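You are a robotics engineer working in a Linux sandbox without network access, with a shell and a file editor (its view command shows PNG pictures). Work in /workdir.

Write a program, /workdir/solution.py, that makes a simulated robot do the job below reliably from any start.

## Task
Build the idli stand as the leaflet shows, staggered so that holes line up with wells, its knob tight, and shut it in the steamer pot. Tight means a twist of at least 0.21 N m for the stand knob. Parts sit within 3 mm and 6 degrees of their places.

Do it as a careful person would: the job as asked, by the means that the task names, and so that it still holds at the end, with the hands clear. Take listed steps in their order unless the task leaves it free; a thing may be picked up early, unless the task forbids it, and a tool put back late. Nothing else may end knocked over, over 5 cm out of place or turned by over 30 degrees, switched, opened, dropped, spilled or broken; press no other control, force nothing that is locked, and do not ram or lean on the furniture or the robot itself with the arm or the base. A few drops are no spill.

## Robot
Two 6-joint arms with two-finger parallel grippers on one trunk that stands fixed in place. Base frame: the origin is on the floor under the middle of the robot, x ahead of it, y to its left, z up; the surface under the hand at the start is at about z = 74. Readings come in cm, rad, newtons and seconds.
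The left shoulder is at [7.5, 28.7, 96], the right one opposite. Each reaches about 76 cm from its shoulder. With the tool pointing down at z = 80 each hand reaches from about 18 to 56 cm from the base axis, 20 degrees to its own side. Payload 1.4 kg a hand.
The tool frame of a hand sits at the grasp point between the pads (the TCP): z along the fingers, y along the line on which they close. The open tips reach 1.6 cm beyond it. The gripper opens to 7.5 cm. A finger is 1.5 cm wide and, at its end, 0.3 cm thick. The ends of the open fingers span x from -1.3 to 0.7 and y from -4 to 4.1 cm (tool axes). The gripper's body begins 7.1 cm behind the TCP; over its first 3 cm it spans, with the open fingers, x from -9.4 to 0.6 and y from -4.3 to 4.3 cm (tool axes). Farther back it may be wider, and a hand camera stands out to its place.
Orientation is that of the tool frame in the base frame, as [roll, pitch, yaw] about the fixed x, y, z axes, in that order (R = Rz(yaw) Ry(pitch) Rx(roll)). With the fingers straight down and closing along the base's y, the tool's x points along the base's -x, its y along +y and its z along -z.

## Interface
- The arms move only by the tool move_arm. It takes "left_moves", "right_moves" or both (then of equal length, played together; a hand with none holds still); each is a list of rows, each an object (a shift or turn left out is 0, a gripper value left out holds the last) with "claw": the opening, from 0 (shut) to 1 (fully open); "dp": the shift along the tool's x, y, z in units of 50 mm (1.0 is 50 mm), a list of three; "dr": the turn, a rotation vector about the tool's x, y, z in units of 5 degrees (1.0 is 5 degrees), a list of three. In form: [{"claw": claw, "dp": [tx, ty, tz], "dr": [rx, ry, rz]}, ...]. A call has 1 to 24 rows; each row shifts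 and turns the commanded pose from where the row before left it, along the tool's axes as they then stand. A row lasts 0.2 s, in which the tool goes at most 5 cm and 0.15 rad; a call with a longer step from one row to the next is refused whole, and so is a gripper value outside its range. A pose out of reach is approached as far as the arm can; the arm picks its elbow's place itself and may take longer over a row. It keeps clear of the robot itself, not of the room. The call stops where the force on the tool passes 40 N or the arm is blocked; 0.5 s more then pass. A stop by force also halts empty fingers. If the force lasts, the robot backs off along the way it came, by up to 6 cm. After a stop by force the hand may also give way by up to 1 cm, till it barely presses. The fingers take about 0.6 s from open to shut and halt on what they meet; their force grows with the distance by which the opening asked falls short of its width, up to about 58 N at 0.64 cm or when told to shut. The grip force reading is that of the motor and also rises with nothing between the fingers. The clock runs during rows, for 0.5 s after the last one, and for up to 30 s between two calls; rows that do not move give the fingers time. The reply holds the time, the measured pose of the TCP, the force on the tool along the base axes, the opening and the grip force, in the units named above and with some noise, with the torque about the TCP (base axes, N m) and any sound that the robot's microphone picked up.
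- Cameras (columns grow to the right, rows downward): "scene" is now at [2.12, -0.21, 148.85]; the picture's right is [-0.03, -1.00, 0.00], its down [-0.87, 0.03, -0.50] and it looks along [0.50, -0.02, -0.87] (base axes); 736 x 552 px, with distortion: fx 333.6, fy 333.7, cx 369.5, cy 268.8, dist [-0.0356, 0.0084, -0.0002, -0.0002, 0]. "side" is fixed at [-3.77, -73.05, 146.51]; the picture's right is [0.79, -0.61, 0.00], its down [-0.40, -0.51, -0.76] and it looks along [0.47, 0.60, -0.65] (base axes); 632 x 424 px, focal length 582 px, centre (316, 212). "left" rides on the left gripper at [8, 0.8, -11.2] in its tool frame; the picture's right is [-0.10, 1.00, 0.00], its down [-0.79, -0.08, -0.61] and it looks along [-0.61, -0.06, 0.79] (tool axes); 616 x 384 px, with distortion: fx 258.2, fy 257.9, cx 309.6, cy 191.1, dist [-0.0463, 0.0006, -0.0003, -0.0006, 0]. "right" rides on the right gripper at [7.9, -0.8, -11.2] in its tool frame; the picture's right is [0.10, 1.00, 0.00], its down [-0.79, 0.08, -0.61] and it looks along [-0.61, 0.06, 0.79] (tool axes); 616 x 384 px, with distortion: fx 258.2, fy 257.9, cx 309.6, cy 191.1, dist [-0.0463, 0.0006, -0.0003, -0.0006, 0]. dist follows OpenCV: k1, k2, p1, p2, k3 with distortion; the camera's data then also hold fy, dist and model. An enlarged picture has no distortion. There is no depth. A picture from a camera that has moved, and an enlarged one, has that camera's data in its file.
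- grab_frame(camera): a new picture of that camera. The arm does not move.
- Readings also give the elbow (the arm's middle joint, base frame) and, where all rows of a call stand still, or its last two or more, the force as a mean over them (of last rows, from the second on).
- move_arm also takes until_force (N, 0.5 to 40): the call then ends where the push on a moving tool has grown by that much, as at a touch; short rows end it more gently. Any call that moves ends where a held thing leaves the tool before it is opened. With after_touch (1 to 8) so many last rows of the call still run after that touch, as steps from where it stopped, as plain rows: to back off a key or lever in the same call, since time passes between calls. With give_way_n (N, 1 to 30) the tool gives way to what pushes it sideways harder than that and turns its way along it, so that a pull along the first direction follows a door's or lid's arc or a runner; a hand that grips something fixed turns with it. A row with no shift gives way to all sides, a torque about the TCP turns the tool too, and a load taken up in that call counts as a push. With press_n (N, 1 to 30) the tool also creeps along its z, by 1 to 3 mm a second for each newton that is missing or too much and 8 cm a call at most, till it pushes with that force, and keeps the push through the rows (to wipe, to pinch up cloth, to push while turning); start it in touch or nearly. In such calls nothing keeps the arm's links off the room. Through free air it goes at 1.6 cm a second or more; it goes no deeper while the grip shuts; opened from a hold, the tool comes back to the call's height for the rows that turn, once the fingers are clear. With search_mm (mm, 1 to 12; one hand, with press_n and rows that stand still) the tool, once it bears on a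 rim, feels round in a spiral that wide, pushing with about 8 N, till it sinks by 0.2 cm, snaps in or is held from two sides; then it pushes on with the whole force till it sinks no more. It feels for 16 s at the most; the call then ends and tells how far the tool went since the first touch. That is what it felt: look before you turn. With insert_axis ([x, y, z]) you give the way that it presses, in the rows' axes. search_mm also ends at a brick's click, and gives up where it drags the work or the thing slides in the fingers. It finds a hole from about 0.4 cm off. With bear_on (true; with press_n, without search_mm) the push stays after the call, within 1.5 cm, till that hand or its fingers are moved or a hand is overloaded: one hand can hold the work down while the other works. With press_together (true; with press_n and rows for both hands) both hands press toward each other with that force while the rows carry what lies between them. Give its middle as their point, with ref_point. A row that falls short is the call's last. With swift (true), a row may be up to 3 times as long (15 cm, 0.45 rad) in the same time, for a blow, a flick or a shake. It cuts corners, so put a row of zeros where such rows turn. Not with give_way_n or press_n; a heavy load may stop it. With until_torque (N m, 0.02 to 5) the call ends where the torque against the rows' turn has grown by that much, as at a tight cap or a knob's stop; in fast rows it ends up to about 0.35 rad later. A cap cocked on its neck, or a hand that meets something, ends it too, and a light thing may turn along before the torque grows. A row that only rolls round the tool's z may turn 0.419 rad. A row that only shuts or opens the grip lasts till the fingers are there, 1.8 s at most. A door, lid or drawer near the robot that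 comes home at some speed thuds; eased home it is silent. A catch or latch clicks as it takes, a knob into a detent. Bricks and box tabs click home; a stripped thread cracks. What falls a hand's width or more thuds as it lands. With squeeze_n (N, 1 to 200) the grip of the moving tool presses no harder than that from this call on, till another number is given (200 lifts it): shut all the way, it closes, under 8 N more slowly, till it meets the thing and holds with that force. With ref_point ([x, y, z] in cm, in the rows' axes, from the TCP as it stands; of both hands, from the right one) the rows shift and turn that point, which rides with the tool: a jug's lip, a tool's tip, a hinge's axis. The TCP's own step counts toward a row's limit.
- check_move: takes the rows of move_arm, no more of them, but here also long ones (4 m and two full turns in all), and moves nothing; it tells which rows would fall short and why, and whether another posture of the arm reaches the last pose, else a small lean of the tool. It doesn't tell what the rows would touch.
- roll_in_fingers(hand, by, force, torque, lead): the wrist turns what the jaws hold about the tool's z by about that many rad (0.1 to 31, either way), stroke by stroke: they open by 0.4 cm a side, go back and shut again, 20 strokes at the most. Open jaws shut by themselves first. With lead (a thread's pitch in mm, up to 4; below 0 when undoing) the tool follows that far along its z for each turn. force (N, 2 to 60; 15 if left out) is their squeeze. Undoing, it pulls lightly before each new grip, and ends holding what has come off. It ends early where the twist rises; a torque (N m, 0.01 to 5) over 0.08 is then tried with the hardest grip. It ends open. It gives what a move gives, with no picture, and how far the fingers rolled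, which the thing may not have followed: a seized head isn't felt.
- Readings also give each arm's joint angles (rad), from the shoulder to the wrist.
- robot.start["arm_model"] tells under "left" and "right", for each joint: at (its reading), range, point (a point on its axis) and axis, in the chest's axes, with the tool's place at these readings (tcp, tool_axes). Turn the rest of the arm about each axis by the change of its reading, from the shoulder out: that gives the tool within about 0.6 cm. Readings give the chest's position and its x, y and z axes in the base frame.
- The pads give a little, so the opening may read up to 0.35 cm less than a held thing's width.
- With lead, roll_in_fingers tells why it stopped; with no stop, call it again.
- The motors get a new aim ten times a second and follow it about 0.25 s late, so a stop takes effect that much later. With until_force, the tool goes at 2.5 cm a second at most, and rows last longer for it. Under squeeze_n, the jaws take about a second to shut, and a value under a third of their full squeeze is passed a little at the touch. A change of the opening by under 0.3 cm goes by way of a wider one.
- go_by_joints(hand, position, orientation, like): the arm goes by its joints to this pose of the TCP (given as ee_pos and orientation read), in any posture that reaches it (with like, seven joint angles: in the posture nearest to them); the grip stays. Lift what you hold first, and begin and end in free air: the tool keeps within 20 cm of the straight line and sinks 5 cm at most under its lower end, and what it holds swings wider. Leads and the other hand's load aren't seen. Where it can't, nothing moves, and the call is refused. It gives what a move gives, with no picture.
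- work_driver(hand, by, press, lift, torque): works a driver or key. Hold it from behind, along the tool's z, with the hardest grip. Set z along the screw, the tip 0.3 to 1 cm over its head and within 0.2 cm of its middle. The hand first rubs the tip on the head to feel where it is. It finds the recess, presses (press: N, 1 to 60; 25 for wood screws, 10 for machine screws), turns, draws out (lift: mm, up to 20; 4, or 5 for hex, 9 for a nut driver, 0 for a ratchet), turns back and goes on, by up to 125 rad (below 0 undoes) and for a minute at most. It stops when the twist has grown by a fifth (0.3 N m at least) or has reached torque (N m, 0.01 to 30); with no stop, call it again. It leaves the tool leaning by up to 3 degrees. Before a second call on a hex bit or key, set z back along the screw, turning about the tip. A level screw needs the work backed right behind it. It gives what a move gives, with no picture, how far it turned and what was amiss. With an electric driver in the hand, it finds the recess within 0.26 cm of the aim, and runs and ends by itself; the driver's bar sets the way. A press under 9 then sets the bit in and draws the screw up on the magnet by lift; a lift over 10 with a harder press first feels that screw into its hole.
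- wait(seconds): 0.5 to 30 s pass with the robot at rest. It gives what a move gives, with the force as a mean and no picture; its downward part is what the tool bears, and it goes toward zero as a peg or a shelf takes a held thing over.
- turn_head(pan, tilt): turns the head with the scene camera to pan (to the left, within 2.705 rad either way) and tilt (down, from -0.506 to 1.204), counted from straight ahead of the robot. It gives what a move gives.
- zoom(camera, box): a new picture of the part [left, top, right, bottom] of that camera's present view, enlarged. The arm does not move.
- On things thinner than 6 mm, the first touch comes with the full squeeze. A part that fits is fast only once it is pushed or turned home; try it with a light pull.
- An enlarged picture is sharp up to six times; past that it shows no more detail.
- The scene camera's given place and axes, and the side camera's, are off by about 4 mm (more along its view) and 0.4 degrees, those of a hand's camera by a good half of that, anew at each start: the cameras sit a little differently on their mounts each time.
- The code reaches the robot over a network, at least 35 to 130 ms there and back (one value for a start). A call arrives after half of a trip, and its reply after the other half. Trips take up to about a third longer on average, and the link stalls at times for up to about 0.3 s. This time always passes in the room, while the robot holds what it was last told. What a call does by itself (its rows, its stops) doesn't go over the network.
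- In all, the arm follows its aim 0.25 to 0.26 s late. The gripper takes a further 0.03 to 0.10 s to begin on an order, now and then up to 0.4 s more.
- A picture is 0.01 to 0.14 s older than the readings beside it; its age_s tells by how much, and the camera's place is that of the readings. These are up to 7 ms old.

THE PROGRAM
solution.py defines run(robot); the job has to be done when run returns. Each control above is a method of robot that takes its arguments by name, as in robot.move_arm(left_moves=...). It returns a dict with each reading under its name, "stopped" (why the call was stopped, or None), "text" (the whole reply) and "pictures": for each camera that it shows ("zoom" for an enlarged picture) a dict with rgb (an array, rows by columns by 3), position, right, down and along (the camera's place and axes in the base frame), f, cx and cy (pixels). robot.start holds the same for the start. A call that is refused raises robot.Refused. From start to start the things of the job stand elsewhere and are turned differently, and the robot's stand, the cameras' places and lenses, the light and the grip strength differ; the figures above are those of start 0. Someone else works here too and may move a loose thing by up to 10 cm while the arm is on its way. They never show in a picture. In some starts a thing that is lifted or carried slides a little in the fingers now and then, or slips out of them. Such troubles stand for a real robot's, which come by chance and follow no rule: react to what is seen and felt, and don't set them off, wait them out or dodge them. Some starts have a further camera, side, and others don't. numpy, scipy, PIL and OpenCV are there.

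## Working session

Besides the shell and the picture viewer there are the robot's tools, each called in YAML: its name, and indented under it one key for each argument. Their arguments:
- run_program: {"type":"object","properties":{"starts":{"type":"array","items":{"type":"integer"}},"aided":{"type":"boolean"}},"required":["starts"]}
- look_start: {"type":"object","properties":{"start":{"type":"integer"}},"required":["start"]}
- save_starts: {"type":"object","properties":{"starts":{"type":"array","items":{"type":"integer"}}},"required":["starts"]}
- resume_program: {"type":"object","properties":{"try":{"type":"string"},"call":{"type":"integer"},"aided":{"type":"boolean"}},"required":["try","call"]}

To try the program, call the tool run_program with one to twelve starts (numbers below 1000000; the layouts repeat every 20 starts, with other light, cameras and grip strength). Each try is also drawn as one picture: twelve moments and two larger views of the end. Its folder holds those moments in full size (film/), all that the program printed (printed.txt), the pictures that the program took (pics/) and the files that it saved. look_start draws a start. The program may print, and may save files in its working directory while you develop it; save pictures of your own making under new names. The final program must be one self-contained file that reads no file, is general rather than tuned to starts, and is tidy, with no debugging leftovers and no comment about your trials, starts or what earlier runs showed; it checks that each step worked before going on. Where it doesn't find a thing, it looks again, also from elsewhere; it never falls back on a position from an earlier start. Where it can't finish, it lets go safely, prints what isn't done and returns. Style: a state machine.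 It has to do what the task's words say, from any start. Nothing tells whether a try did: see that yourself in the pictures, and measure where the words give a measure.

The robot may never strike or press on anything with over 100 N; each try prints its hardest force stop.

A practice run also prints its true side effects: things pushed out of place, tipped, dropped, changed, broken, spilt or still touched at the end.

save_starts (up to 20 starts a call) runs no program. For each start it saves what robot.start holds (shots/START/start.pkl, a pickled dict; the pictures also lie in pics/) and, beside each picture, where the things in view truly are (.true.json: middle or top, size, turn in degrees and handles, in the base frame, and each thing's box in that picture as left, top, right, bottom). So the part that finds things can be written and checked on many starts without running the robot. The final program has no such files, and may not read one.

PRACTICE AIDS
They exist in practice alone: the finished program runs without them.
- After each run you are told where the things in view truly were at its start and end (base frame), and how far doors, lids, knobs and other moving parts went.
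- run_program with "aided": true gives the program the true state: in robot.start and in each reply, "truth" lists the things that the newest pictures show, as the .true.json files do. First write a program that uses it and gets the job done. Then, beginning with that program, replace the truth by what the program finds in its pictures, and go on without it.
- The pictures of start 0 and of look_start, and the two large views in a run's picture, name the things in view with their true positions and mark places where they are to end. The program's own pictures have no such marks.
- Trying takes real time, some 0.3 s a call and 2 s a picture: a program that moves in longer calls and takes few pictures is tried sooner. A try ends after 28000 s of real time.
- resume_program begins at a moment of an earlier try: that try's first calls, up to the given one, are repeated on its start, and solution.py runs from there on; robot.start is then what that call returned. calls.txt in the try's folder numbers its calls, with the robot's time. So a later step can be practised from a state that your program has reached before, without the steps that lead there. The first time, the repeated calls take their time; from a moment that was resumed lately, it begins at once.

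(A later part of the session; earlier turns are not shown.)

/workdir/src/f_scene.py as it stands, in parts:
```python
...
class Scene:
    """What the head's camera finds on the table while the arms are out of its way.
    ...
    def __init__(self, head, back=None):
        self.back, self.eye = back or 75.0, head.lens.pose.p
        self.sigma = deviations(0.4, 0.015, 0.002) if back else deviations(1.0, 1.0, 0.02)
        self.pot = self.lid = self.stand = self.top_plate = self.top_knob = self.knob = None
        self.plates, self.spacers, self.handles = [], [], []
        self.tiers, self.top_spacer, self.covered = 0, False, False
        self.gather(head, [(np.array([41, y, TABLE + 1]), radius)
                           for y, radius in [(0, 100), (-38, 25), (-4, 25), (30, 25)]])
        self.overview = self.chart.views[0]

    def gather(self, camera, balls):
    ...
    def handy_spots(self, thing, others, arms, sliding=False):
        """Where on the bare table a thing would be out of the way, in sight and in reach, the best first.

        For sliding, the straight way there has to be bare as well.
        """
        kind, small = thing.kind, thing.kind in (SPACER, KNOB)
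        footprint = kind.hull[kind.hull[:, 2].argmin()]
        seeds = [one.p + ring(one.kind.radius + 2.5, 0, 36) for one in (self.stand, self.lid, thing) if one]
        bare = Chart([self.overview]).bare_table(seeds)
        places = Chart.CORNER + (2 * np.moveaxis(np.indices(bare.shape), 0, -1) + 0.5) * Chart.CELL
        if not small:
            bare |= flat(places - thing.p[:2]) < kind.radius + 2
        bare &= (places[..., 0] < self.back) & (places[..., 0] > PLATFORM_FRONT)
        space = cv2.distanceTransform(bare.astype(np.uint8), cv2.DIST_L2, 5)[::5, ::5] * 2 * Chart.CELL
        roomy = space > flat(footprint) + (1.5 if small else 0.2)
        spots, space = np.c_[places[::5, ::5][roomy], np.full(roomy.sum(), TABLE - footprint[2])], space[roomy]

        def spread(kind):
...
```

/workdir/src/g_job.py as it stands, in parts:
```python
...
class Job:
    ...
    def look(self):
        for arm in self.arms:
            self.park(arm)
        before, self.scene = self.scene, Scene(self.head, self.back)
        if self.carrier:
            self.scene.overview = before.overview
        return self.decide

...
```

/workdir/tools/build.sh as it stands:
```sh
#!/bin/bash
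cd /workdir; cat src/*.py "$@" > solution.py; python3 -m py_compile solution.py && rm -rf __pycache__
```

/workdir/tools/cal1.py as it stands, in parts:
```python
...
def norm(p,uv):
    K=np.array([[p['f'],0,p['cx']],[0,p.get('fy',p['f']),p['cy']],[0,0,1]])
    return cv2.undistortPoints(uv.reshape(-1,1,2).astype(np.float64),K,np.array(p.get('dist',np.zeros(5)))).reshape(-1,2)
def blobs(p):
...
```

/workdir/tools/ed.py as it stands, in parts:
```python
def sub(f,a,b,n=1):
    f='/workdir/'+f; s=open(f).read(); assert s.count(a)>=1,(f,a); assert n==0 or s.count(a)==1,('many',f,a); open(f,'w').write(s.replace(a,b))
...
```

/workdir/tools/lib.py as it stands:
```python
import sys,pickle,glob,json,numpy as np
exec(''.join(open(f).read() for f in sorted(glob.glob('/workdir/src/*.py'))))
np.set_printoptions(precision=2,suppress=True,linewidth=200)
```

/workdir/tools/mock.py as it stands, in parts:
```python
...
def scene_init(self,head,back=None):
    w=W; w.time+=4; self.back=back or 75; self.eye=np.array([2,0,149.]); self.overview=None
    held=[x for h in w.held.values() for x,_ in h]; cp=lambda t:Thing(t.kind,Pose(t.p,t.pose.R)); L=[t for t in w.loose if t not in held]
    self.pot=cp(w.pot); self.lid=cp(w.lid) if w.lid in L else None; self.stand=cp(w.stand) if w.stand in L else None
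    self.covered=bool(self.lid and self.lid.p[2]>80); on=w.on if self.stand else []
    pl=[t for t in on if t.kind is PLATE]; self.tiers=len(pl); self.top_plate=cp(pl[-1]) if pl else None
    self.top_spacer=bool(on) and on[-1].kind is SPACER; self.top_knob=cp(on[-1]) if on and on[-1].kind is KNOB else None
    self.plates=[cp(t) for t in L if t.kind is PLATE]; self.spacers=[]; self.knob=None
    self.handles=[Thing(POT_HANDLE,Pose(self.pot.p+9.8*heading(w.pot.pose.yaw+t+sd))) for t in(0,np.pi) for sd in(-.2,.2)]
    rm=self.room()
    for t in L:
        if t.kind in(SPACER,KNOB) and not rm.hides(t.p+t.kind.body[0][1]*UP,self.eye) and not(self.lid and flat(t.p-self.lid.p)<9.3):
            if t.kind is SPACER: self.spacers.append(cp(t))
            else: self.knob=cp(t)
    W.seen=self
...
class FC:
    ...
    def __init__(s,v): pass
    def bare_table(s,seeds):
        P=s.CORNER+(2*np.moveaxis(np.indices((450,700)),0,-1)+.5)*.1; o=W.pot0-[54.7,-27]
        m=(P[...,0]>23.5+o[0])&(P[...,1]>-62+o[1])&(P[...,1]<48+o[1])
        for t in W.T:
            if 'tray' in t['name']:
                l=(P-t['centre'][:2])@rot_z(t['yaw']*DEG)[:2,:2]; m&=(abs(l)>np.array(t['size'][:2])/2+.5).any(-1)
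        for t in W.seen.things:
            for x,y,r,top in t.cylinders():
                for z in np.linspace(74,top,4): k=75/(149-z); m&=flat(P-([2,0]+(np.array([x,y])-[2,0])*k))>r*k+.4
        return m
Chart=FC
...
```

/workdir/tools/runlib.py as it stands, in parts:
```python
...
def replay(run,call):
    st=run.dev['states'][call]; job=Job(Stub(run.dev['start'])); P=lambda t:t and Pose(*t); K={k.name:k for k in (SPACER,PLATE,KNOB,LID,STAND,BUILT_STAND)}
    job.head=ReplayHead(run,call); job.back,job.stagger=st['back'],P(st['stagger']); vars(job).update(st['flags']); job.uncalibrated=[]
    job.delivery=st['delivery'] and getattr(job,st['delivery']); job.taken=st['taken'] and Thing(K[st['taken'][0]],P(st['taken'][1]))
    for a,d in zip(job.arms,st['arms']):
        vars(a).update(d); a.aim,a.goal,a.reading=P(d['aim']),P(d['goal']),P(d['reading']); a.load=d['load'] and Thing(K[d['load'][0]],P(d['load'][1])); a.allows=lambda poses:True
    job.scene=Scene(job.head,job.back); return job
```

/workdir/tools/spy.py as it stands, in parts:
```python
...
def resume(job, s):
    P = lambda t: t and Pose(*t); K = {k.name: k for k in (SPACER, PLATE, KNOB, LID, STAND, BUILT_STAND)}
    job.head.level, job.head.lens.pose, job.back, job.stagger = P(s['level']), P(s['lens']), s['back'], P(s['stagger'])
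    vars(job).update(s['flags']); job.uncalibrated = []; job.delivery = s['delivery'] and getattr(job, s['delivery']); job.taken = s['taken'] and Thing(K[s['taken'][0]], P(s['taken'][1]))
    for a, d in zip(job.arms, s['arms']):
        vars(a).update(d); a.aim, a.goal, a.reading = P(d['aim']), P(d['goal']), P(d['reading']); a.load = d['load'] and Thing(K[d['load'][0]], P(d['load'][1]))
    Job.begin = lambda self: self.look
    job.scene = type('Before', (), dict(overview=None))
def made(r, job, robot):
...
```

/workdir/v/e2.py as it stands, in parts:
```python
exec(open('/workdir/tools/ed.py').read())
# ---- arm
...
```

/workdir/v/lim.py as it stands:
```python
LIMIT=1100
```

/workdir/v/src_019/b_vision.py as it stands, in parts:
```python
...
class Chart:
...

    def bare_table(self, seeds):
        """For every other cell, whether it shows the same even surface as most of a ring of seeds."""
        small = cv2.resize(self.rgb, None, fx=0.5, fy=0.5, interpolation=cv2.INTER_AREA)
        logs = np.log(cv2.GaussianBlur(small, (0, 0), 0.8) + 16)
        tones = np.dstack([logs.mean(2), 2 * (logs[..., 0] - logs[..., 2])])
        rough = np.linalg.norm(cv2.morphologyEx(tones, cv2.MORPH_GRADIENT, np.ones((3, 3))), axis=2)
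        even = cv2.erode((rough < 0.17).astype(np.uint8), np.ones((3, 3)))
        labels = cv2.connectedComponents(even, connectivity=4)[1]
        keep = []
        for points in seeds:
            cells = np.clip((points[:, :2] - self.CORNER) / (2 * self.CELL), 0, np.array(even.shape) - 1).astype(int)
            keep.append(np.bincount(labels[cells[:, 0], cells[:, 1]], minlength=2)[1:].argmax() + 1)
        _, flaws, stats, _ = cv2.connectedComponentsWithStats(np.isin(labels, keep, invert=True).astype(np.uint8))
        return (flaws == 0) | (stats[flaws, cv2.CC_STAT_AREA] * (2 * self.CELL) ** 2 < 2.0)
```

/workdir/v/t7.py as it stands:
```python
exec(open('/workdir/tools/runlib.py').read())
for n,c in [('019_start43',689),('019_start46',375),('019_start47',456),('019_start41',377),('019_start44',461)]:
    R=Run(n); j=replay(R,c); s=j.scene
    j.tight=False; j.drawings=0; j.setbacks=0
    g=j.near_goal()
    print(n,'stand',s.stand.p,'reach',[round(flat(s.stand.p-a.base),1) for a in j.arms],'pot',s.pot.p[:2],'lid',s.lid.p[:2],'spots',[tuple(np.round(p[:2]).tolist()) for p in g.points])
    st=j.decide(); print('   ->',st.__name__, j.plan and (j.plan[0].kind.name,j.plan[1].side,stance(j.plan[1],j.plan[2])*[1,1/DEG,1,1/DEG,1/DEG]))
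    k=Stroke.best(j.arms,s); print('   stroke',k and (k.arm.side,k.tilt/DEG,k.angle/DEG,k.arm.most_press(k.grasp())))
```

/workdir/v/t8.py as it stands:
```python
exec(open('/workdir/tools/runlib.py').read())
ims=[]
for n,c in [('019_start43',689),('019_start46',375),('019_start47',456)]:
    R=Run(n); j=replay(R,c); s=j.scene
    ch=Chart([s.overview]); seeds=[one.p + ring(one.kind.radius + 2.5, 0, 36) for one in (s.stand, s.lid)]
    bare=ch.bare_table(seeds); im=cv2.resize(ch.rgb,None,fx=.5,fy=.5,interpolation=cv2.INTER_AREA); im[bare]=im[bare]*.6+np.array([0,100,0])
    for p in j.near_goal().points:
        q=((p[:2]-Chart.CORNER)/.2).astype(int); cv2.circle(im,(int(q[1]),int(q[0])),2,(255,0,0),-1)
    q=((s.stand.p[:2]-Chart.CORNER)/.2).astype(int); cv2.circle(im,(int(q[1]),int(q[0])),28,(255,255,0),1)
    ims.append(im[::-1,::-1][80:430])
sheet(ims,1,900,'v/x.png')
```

View /workdir/v/x.png

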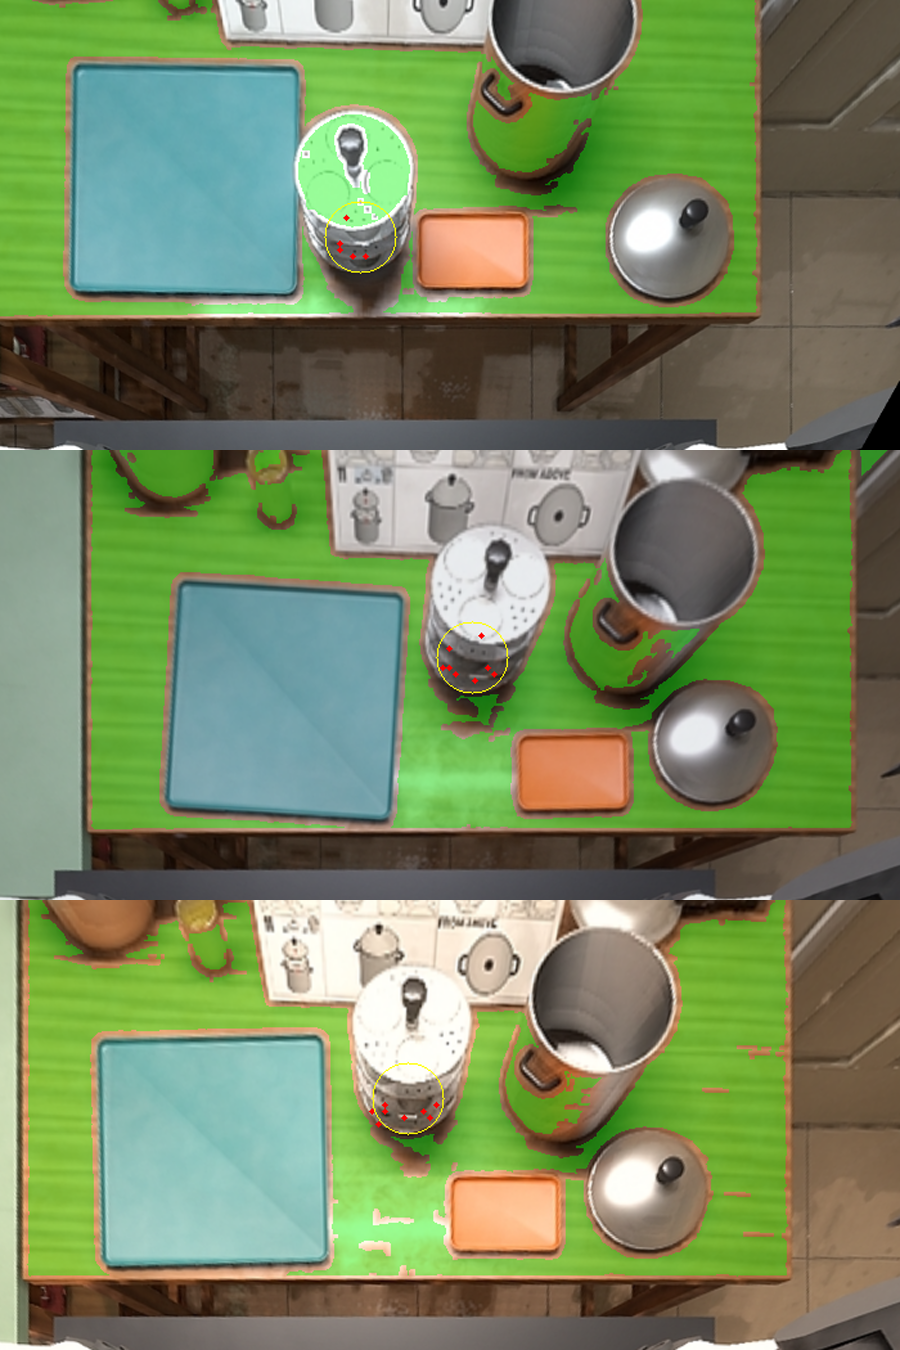

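```bash
cd /workdir && cat tools/ed.py; cat > v/e3.py <<'E'
exec(open('/workdir/tools/ed.py').read())
sub(F,"""        self.overview = self.chart.views[0]
""","""        self.overviews = self.chart.views[:1]
""")
sub(F,"""        bare = Chart([self.overview]).bare_table(seeds)
""","""        bare = np.any([Chart([view]).bare_table(seeds, 2.0 if small else 10.0) for view in self.overviews], axis=0)
""")
sub(B,"""    def bare_table(self, seeds):
        \"\"\"For every other cell, whether it shows the same even surface as most of a ring of seeds.\"\"\"""",
"""    def bare_table(self, seeds, speck):
        \"\"\"For every other cell, whether it shows the same even surface as most of a ring of seeds.

        Flaws in it count from an area of speck square cm on.
        \"\"\"""")
sub(B,"** 2 < 2.0)","** 2 < speck)")
sub(G,"""        before, self.scene = self.scene, Scene(self.head, self.back)
        if self.carrier:
            self.scene.overview = before.overview
""","""        before, self.scene = self.scene, Scene(self.head, self.back)
        # The table's first picture is kept, since a load hides some of it and the stack is mirrored in it.
        self.scene.overviews = before.overviews[:1] + self.scene.overviews
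""")
E
python3 v/e3.py; sed -i 's/job.scene=Scene(job.head,job.back); return job/job.scene=Scene(job.head,job.back); job.scene.overviews=ReplayHead(run,min(run.dev["states"])).pics[:1]+job.scene.overviews; return job/' tools/runlib.py
sed -i 's/self.overview=None/self.overviews=[None]/; s/def bare_table(s,seeds)/def bare_table(s,seeds,speck)/' tools/mock.py
sed -i "s/dict(overview=None)/dict(overviews=[])/" tools/spy.py
sed -i 's/ch=Chart(\[s.overview\])/ch=Chart(s.overviews[1:])/; s/bare=ch.bare_table(seeds)/bare=np.any([Chart([v]).bare_table(seeds,10) for v in s.overviews],axis=0)/' v/t8.py; python3 v/t8.py; python3 v/t7.py | sed 's/np.float64//g'
```

```text
def sub(f,a,b,n=1):
    f='/workdir/'+f; s=open(f).read(); assert s.count(a)>=1,(f,a); assert n==0 or s.count(a)==1,('many',f,a); open(f,'w').write(s.replace(a,b))
def between(f,a,b,new):
    f='/workdir/'+f; s=open(f).read(); i=s.index(a); j=s.index(b,i); open(f,'w').write(s[:i]+new+s[j:])
A,B,C,D,E,F,G=['src/'+n+'.py' for n in 'a_core b_vision c_things d_arm e_plan f_scene g_job'.split()]
019_start43 stand [47.07  3.87 74.  ] reach [(48.7), (53.2)] pot [ 64.51 -22.  ] lid [ 46.13 -43.66] spots [(44.0, 2.0), (45.0, 1.0), (49.0, 1.0), (50.0, 1.0), (51.0, 1.0), (50.0, 6.0), (51.0, 7.0)]
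   -> pick ('knob', 'right', array([53.61, 39.54, 91.05, -0.  , 70.99]))
   stroke ('left', (25.0), (150.0), (26.64764736279833))
019_start46 stand [ 51.72 -13.45  74.  ] reach [(63.1), (48.6)] pot [ 54.3  -36.91] lid [ 37.88 -50.47] spots [(46.0, -15.0), (45.0, -12.0), (44.0, -11.0), (43.0, -11.0), (46.0, -16.0), (41.0, -11.0), (40.0, -11.0), (48.0, -15.0)]
   -> pick ('knob', 'right', array([48.97, 19.88, 90.9 ,  0.  , 70.99]))
   stroke ('right', (40.0), (150.0), (24.344513040336153))
019_start47 stand [53.15 -3.52 74.  ] reach [(57.8), (54.1)] pot [ 54.64 -26.95] lid [ 38.22 -40.47] spots [(37.0, 0.0), (39.0, -1.0), (41.0, -1.0), (41.0, -2.0), (35.0, 1.0), (36.0, 1.0), (43.0, -1.0), (33.0, 1.0)]
   -> pick ('knob', 'right', array([53.98, 29.31, 91.02,  0.  , 39.99]))
   stroke ('right', (33.0), (90.0), (18.285657975324675))
019_start41 stand [ 45.32 -14.09  74.  ] reach [(59.1), (42.4)] pot [ 49.77 -36.96] lid [ 33.34 -50.52] spots [(42.0, -15.0), (45.0, -11.0), (44.0, -17.0), (41.0, -16.0), (44.0, -10.0), (42.0, -12.0), (48.0, -11.0), (49.0, -13.0)]
   -> reach_knob None
   stroke ('right', (16.0), (160.0), (36.767674878845575))
019_start44 stand [44.04 -4.58 74.  ] reach [(51.4), (45.7)] pot [ 49.74 -26.54] lid [ 41.24 -48.74] spots [(41.0, -5.0), (41.0, -2.0), (40.0, -2.0), (41.0, -7.0), (47.0, -5.0), (43.0, -1.0), (45.0, -1.0), (48.0, -2.0)]
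   -> reach_knob None
   stroke ('right', (16.0), (160.0), (32.62522867113166))
```

View /workdir/v/x.png

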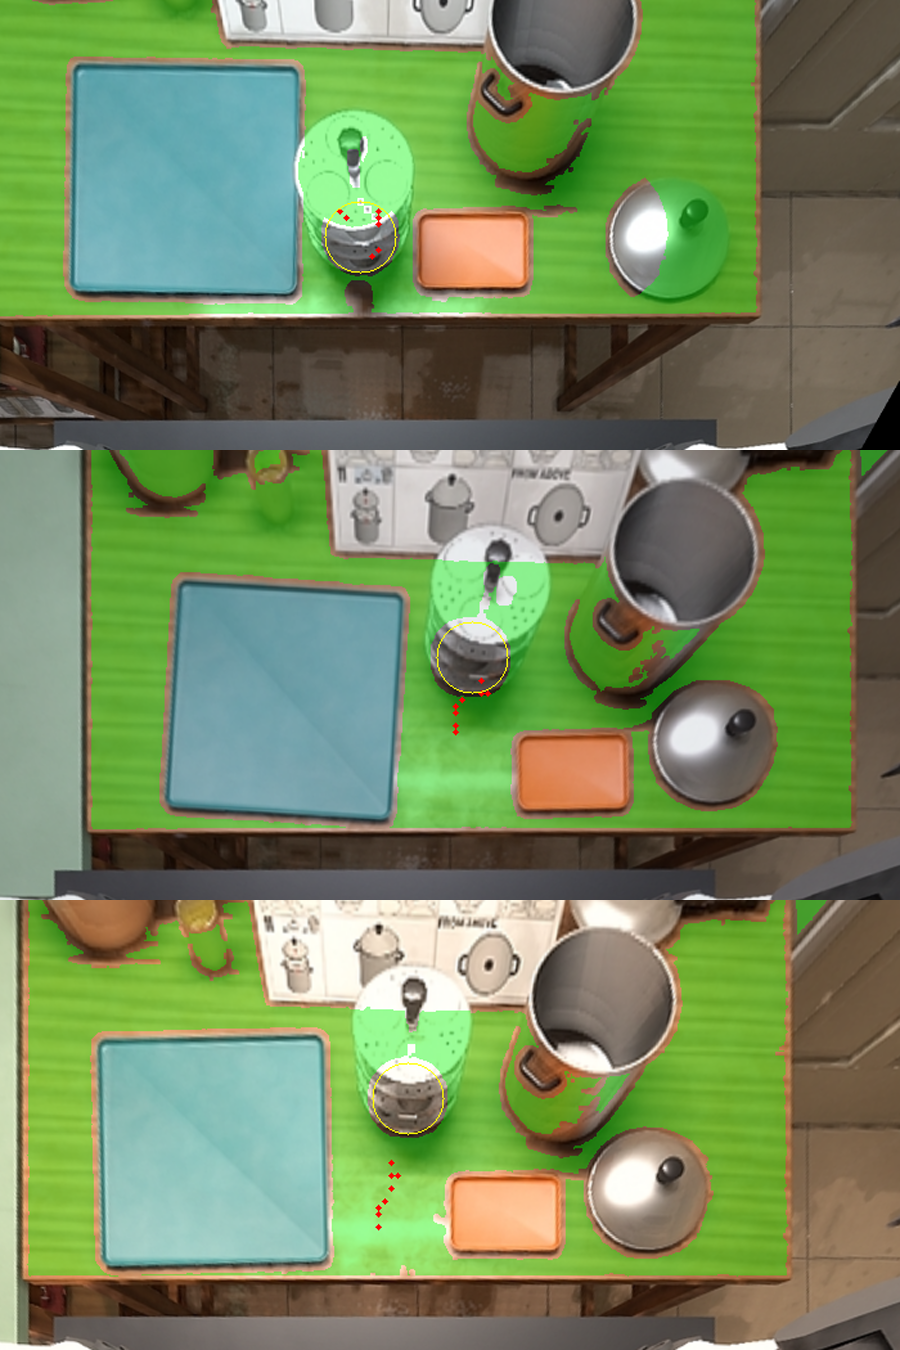

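```bash
cd /workdir && tools/build.sh v/lim.py tools/spy.py && timeout 300 python3 tools/mock.py 7 | cut -c1-400
```

```text
7  sim 742 cpu 11 stroke ('r', 180, 6) rspace t47 drop2.8 | rplate t47 drop1.5 | rspace t47 drop0.1 | lplate t40 drop0.1 | rspace t40 drop0.1 | lplate t40 drop0.1 | rspace t47 drop0.1 | lplate t40 drop0.1 | rknob t47 drop0.7 | rstand t33 drop-0.0 ASIDE[37. -1.] | rstand t40 drop-0.0 | rlid t33 drop-0.0 | >The stand is built, its knob is tight and it is shut in the pot.
```

run_program:
  starts: [65,76,67,66,64,63,73]
  aided: true

```text
start 65: the program ran to its end; ended at 939 s after 783 calls; force stops 0; side effects: none; picture: runs/022_start65/film.png
truly, at the start (base frame, cm): idli stand middle [57.0, 2.0, 82.1], turned 177.0 degrees; spacer sleeve middle [26.0, -0.1, 75.0], turned -138.0 degrees; idli plate middle [35.6, 36.6, 75.5], turned -88.0 degrees; spacer sleeve middle [31.0, -3.5, 75.0], turned -76.0 degrees; idli plate middle [36.1, 18.5, 75.5], turned -63.0 degrees; spacer sleeve middle [37.1, 0.1, 75.0], turned -104.0 degrees; idli plate middle [53.7, 37.0, 75.5], turned -128.0 degrees; spacer sleeve middle [45.8, -5.5, 75.0], turned 112.0 degrees; idli plate middle [54.2, 19.0, 75.5], turned -78.0 degrees; steamer pot middle [54.7, -27.0, 81.8], turned -45.0 degrees; steamer lid middle [38.2, -40.5, 77.8], turned -90.0 degrees; stand knob middle [50.3, -7.7, 75.6], turned 82.0 degrees; orange tray middle [32.3, -17.6, 74.5], turned -90.0 degrees; teal tray middle [44.9, 27.8, 74.5], turned -88.0 degrees
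truly, at the end (base frame, cm): idli stand middle [54.7, -27.0, 82.5], turned -172.0 degrees; spacer sleeve middle [54.6, -27.0, 86.9], turned -94.0 degrees; idli plate middle [54.6, -27.0, 88.0], turned -146.0 degrees; spacer sleeve middle [54.7, -26.9, 80.3], turned -46.0 degrees; idli plate middle [54.7, -27.0, 84.7], turned -85.0 degrees; spacer sleeve middle [54.7, -27.0, 83.6], turned -71.0 degrees; idli plate middle [54.6, -27.0, 81.4], turned -144.0 degrees; spacer sleeve middle [54.7, -27.1, 77.0], turned 136.0 degrees; idli plate middle [54.6, -27.0, 78.1], turned -84.0 degrees; steamer pot middle [54.7, -27.0, 81.8], turned -45.0 degrees; steamer lid middle [54.6, -27.0, 92.6], turned -66.0 degrees; stand knob middle [54.7, -27.0, 90.8], turned 94.0 degrees; teal tray middle [44.9, 27.8, 74.5], turned -88.0 degrees
Looking again: the spacer doesn't go onto the rod.
The stand is built, its knob is tight and it is shut in the pot.

start 76: the program ran to its end; ended at 817 s after 623 calls; force stops 0; side effects: none; picture: runs/022_start76/film.png
truly, at the start (base frame, cm): idli stand middle [55.5, 0.5, 82.1], turned -179.0 degrees; spacer sleeve middle [29.8, -29.5, 75.0], turned -35.0 degrees; idli plate middle [35.2, 40.2, 75.5], turned -89.0 degrees; spacer sleeve middle [40.3, -2.5, 75.0], turned -91.0 degrees; idli plate middle [35.5, 22.1, 75.5], turned -64.0 degrees; spacer sleeve middle [41.5, 2.9, 75.0], turned 77.0 degrees; idli plate middle [53.3, 40.5, 75.5], turned -129.0 degrees; spacer sleeve middle [30.4, -18.7, 75.4], turned 150.0 degrees; idli plate middle [53.6, 22.4, 75.5], turned -79.0 degrees; steamer pot middle [54.7, -22.0, 81.8], turned -45.0 degrees; steamer lid middle [37.9, -34.1, 78.4], turned -91.0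 degrees; stand knob middle [31.8, 2.2, 75.6], turned 173.0 degrees; orange tray middle [34.7, -13.5, 74.5], turned -90.0 degrees; teal tray middle [44.4, 31.3, 74.5], turned -89.0 degrees
truly, at the end (base frame, cm): idli stand middle [54.6, -22.0, 82.5], turned 58.0 degrees; spacer sleeve middle [54.6, -21.9, 86.9], turned -64.0 degrees; idli plate middle [54.6, -21.9, 88.0], turned 57.0 degrees; spacer sleeve middle [54.6, -22.0, 77.0], turned 156.0 degrees; idli plate middle [54.6, -21.9, 84.7], turned 118.0 degrees; spacer sleeve middle [54.6, -21.9, 80.3], turned -37.0 degrees; idli plate middle [54.6, -21.9, 81.4], turned 59.0 degrees; spacer sleeve middle [54.6, -21.9, 83.6], turned 53.0 degrees; idli plate middle [54.6, -21.9, 78.1], turned 120.0 degrees; steamer pot middle [54.7, -22.0, 81.8], turned -45.0 degrees; steamer lid middle [54.6, -21.9, 92.6], turned -76.0 degrees; stand knob middle [54.6, -22.0, 90.8], turned 35.0 degrees; teal tray middle [44.4, 31.3, 74.5], turned -89.0 degrees
Looking again: the plate is not where it was.
The stand is built, its knob is tight and it is shut in the pot.

start 67: the program ran to its end; ended at 930 s after 720 calls; force stops 0; side effects: none; picture: runs/022_start67/film.png
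truly, at the start (base frame, cm): idli stand middle [52.8, -3.6, 82.1], turned 170.0 degrees; spacer sleeve middle [36.1, -29.8, 75.0], turned 49.0 degrees; idli plate middle [35.1, 35.3, 75.5], turned -89.0 degrees; spacer sleeve middle [34.7, -15.2, 75.4], turned 116.0 degrees; idli plate middle [35.5, 17.2, 75.5], turned -64.0 degrees; spacer sleeve middle [31.9, 0.8, 75.0], turned -73.0 degrees; idli plate middle [53.2, 35.6, 75.5], turned -129.0 degrees; spacer sleeve middle [28.8, -6.6, 75.0], turned 179.0 degrees; idli plate middle [53.6, 17.5, 75.5], turned -79.0 degrees; steamer pot middle [54.7, -27.0, 81.8], turned -45.0 degrees; steamer lid middle [38.2, -40.5, 77.8], turned -90.0 degrees; stand knob middle [38.7, -0.1, 75.6], turned -121.0 degrees; orange tray middle [34.7, -18.5, 74.5], turned -90.0 degrees; teal tray middle [44.4, 26.4, 74.5], turned -89.0 degrees
truly, at the end (base frame, cm): idli stand middle [54.6, -27.0, 82.5], turned 72.0 degrees; spacer sleeve middle [54.6, -26.9, 86.9], turned 55.0 degrees; idli plate middle [54.6, -26.9, 88.0], turned 123.0 degrees; spacer sleeve middle [54.6, -27.0, 83.6], turned 16.0 degrees; idli plate middle [54.5, -27.0, 78.1], turned -176.0 degrees; spacer sleeve middle [54.5, -27.0, 77.0], turned 170.0 degrees; idli plate middle [54.6, -26.9, 84.7], turned 63.0 degrees; spacer sleeve middle [54.5, -27.0, 80.3], turned 42.0 degrees; idli plate middle [54.6, -26.9, 81.4], turned 123.0 degrees; steamer pot middle [54.7, -27.0, 81.8], turned -45.0 degrees; steamer lid middle [54.6, -27.0, 92.6], turned -76.0 degrees; stand knob middle [54.6, -27.0, 90.8], turned 88.0 degrees; teal tray middle [44.4, 26.4, 74.5], turned -89.0 degrees
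The stand is built, its knob is tight and it is shut in the pot.

start 66: the program ran to its end; ended at 744 s after 575 calls; force stops 0; side effects: none; picture: runs/022_start66/film.png
truly, at the start (base frame, cm): idli stand middle [51.6, -13.3, 82.1], turned -82.0 degrees; spacer sleeve middle [32.9, -33.4, 75.4], turned -35.0 degrees; idli plate middle [36.4, 25.0, 75.5], turned -94.0 degrees; spacer sleeve middle [35.7, -23.8, 75.4], turned -28.0 degrees; idli plate middle [35.3, 6.9, 75.5], turned -69.0 degrees; spacer sleeve middle [36.4, -6.0, 75.0], turned 48.0 degrees; idli plate middle [54.5, 23.9, 75.5], turned -134.0 degrees; spacer sleeve middle [61.4, -18.6, 75.0], turned 26.0 degrees; idli plate middle [53.3, 5.8, 75.5], turned -84.0 degrees; steamer pot middle [54.7, -37.0, 81.8], turned -45.0 degrees; steamer lid middle [38.2, -50.5, 77.8], turned -90.0 degrees; stand knob middle [32.8, -13.1, 75.6], turned -24.0 degrees; orange tray middle [33.7, -28.9, 74.5], turned -89.0 degrees; teal tray middle [44.9, 15.4, 74.5], turned -94.0 degrees
truly, at the end (base frame, cm): idli stand middle [54.6, -37.0, 82.5], turned -178.0 degrees; spacer sleeve middle [54.6, -37.0, 86.9], turned -95.0 degrees; idli plate middle [54.6, -37.0, 84.7], turned 162.0 degrees; spacer sleeve middle [54.7, -37.0, 83.6], turned -112.0 degrees; idli plate middle [54.6, -37.0, 78.1], turned 163.0 degrees; spacer sleeve middle [54.6, -37.1, 80.3], turned -68.0 degrees; idli plate middle [54.6, -37.0, 88.0], turned 101.0 degrees; idli plate middle [54.6, -37.0, 81.4], turned -137.0 degrees; steamer pot middle [54.7, -37.0, 81.8], turned -45.0 degrees; steamer lid middle [54.7, -37.0, 92.6], turned -40.0 degrees; stand knob middle [54.6, -37.0, 90.8],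 turned -165.0 degrees; orange tray middle [33.7, -28.9, 74.5], turned -89.0 degrees
Looking again: the lid has slipped out of the fingers.
The stand is built, its knob is tight and it is shut in the pot.

start 64: the program ran to its end; ended at 577 s after 574 calls; force stops 0; side effects: none; picture: runs/022_start64/film.png
truly, at the start (base frame, cm): idli stand middle [44.1, -4.9, 82.1], turned -89.0 degrees; spacer sleeve middle [56.1, -3.7, 75.0], turned -36.0 degrees; idli plate middle [31.0, 31.9, 75.5], turned -90.0 degrees; spacer sleeve middle [33.6, -5.7, 75.0], turned 133.0 degrees; idli plate middle [31.0, 13.8, 75.5], turned -65.0 degrees; spacer sleeve middle [27.9, -31.3, 75.0], turned -114.0 degrees; idli plate middle [49.1, 31.9, 75.5], turned -130.0 degrees; idli plate middle [49.1, 13.8, 75.5], turned -80.0 degrees; steamer pot middle [49.7, -27.0, 81.8], turned -45.0 degrees; steamer lid middle [33.2, -40.5, 77.8], turned -90.0 degrees; stand knob middle [23.4, -8.9, 75.6], turned 53.0 degrees; teal tray middle [40.1, 22.9, 74.5], turned -90.0 degrees; orange tray middle [29.7, -18.5, 74.5], turned -90.0 degrees
truly, at the end (base frame, cm): idli stand middle [44.1, -4.9, 82.1], turned -90.0 degrees; spacer sleeve middle [44.0, -4.9, 76.6], turned -45.0 degrees; idli plate middle [44.1, -5.0, 84.4], turned -94.0 degrees; spacer sleeve middle [44.1, -4.9, 80.0], turned 125.0 degrees; idli plate middle [44.1, -5.0, 77.8], turned -93.0 degrees; spacer sleeve middle [44.1, -4.9, 86.6], turned -31.0 degrees; idli plate middle [44.0, -5.0, 81.1], turned -154.0 degrees; idli plate middle [47.6, 4.9, 77.1], turned -111.0 degrees; steamer pot middle [49.7, -27.0, 81.8], turned -45.0 degrees; steamer lid middle [39.3, -50.4, 77.8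], turned -101.0 degrees; stand knob middle [23.4, -8.9, 75.6], turned 53.0 degrees; orange tray middle [29.7, -18.5, 74.5], turned -90.0 degrees
Looking again: the plate has slipped out of the fingers.
Looking again: the next part can't be found or reached.
Looking again: the next part can't be found or reached.
Looking again: the next part can't be found or reached.
Not done: stacking the spacers and plates, tightening the knob, setting the stand in the pot, shutting the pot.

start 63: the program ran to its end; ended at 1053 s after 891 calls; force stops 0; side effects: none; picture: runs/022_start63/film.png
truly, at the start (base frame, cm): idli stand middle [47.3, 3.8, 82.1], turned 5.0 degrees; spacer sleeve middle [37.6, -10.6, 75.0], turned -61.0 degrees; idli plate middle [47.0, 39.9, 75.5], turned -91.0 degrees; spacer sleeve middle [36.1, -22.2, 75.0], turned 161.0 degrees; idli plate middle [46.6, 21.8, 75.5], turned -66.0 degrees; spacer sleeve middle [60.0, 2.3, 75.0], turned -139.0 degrees; idli plate middle [65.1, 39.6, 75.5], turned -131.0 degrees; spacer sleeve middle [43.7, -25.4, 75.0], turned 113.0 degrees; idli plate middle [64.7, 21.5, 75.5], turned -81.0 degrees; steamer pot middle [64.7, -22.0, 81.8], turned -45.0 degrees; steamer lid middle [47.6, -33.9, 78.4], turned -90.0 degrees; stand knob middle [37.2, 3.9, 75.6], turned 168.0 degrees; orange tray middle [44.7, -13.5, 74.5], turned -90.0 degrees; teal tray middle [55.9, 30.7, 74.5], turned -91.0 degrees
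truly, at the end (base frame, cm): idli stand middle [62.2, -23.0, 82.5], turned 36.0 degrees; spacer sleeve middle [62.1, -23.0, 83.6], turned -22.0 degrees; idli plate middle [62.1, -23.1, 78.1], turned -122.0 degrees; spacer sleeve middle [62.1, -23.0, 86.9], turned -141.0 degrees; idli plate middle [62.1, -23.0, 81.4], turned -63.0 degrees; spacer sleeve middle [62.2, -23.1, 77.0], turned -108.0 degrees; idli plate middle [62.1, -23.0, 88.0], turned 176.0 degrees; spacer sleeve middle [62.2, -23.0, 80.3], turned -180.0 degrees; idli plate middle [62.1, -23.0, 84.7], turned -124.0 degrees; steamer pot middle [61.8, -22.9, 81.8], turned -48.0 degrees; steamer lid middle [61.7, -22.9, 92.6], turned -66.0 degrees; stand knob middle [62.2, -23.0, 90.8], turned 123.0 degrees
Looking again: the right arm was stopped: stopped in row 2 (right hand): the arm was blocked; the commanded pose is now the measured one.
Looking again: the right arm was stopped: stopped in row 5 (right hand): the arm was blocked; the commanded pose is now the measured one.
Looking again: the right arm was stopped: stopped in row 2 (right hand): the arm was blocked; the commanded pose is now the measured one.
The stand is built, its knob is tight and it is shut in the pot.

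start 73: the program ran to its end; ended at 549 s after 595 calls; force stops 0; side effects: none; picture: runs/022_start73/film.png
truly, at the start (base frame, cm): idli stand middle [48.1, -9.3, 82.1], turned -91.0 degrees; idli plate middle [37.4, 32.1, 75.5], turned -93.0 degrees; spacer sleeve middle [61.1, -10.7, 75.0], turned -146.0 degrees; idli plate middle [36.6, 14.0, 75.5], turned -68.0 degrees; spacer sleeve middle [33.7, -4.6, 75.0], turned -162.0 degrees; idli plate middle [55.8, 38.0, 75.5], turned 101.0 degrees; spacer sleeve middle [38.3, -10.1, 75.0], turned 89.0 degrees; idli plate middle [54.6, 13.1, 75.5], turned -83.0 degrees; steamer pot middle [54.7, -32.0, 81.8], turned -45.0 degrees; steamer lid middle [36.3, -45.1, 77.8], turned -88.0 degrees; stand knob middle [26.8, -17.7, 75.6], turned 45.0 degrees; orange tray middle [34.7, -23.5, 74.5], turned -90.0 degrees; teal tray middle [46.0, 22.6, 74.5], turned -93.0 degrees; leaflet middle [76.2, -8.5, 87.3], turned -90.0 degrees
truly, at the end (base frame, cm): idli stand middle [47.9, -9.4, 82.1], turned -91.0 degrees; spacer sleeve middle [40.2, -43.6, 74.7], turned 126.0 degrees; idli plate middle [47.8, -9.4, 81.0], turned -157.0 degrees; spacer sleeve middle [47.9, -9.5, 76.6], turned -85.0 degrees; idli plate middle [47.8, -9.5, 77.7], turned -97.0 degrees; spacer sleeve middle [47.8, -9.5, 79.9], turned -180.0 degrees; idli plate middle [55.8, 38.0, 75.5], turned 101.0 degrees; spacer sleeve middle [47.8, -9.5, 83.2], turned 115.0 degrees; idli plate middle [47.8, -9.4, 84.3], turned -97.0 degrees; steamer pot middle [54.7, -32.0, 81.8], turned -45.0 degrees; steamer lid middle [44.0, -51.9, 78.2], turned -92.0 degrees; stand knob middle [26.8, -17.7, 75.6], turned 45.0 degrees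; orange tray middle [34.7, -23.5, 74.5], turned -90.0 degrees
Looking again: the next part can't be found or reached.
Looking again: the next part can't be found or reached.
Looking again: the next part can't be found or reached.
Looking again: the next part can't be found or reached.
Not done: stacking the spacers and plates, tightening the knob, setting the stand in the pot, shutting the pot.
```

```bash
cd /workdir; for s in 63 64 65 66 67 73 76; do tail -1 runs/022_start$s/log.txt; done; grep -n "^==" runs/022_start64/log.txt | tail -22
```

```text
END call 891 t 1051 real 3000 cpu 78
END call 574 t 577 real 1351 cpu 64
END call 783 t 937 real 2429 cpu 62
END call 575 t 742 real 1856 cpu 53
END call 720 t 928 real 2418 cpu 63
END call 595 t 548 real 1331 cpu 80
END call 623 t 814 real 2060 cpu 61
181:== look call 252 t 243 real 600 cpu 29
185:== pick call 268 t 249 real 634 cpu 32
195:== thread call 274 t 263 real 652 cpu 33
252:== look call 305 t 298 real 735 cpu 34
256:== pick call 319 t 304 real 765 cpu 37
266:== thread call 324 t 315 real 777 cpu 37
283:== look call 335 t 331 real 810 cpu 37
287:== pick call 349 t 335 real 845 cpu 40
297:== thread call 356 t 351 real 864 cpu 40
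314:== look call 367 t 367 real 900 cpu 41
318:== pick call 379 t 372 real 927 cpu 43
328:== thread call 385 t 384 real 941 cpu 43
345:== look call 396 t 398 real 971 cpu 43
349:== search call 406 t 403 real 993 cpu 45
374:== recover call 456 t 461 real 1099 cpu 50 the next part can't be found or reached
375:== look call 456 t 461 real 1099 cpu 50
379:== search call 465 t 461 real 1115 cpu 52
404:== recover call 515 t 519 real 1225 cpu 57 the next part can't be found or reached
405:== look call 515 t 519 real 1225 cpu 57
409:== search call 524 t 519 real 1243 cpu 59
434:== recover call 574 t 577 real 1351 cpu 64 the next part can't be found or reached
435:== give_up call 574 t 577 real 1351 cpu 64
```

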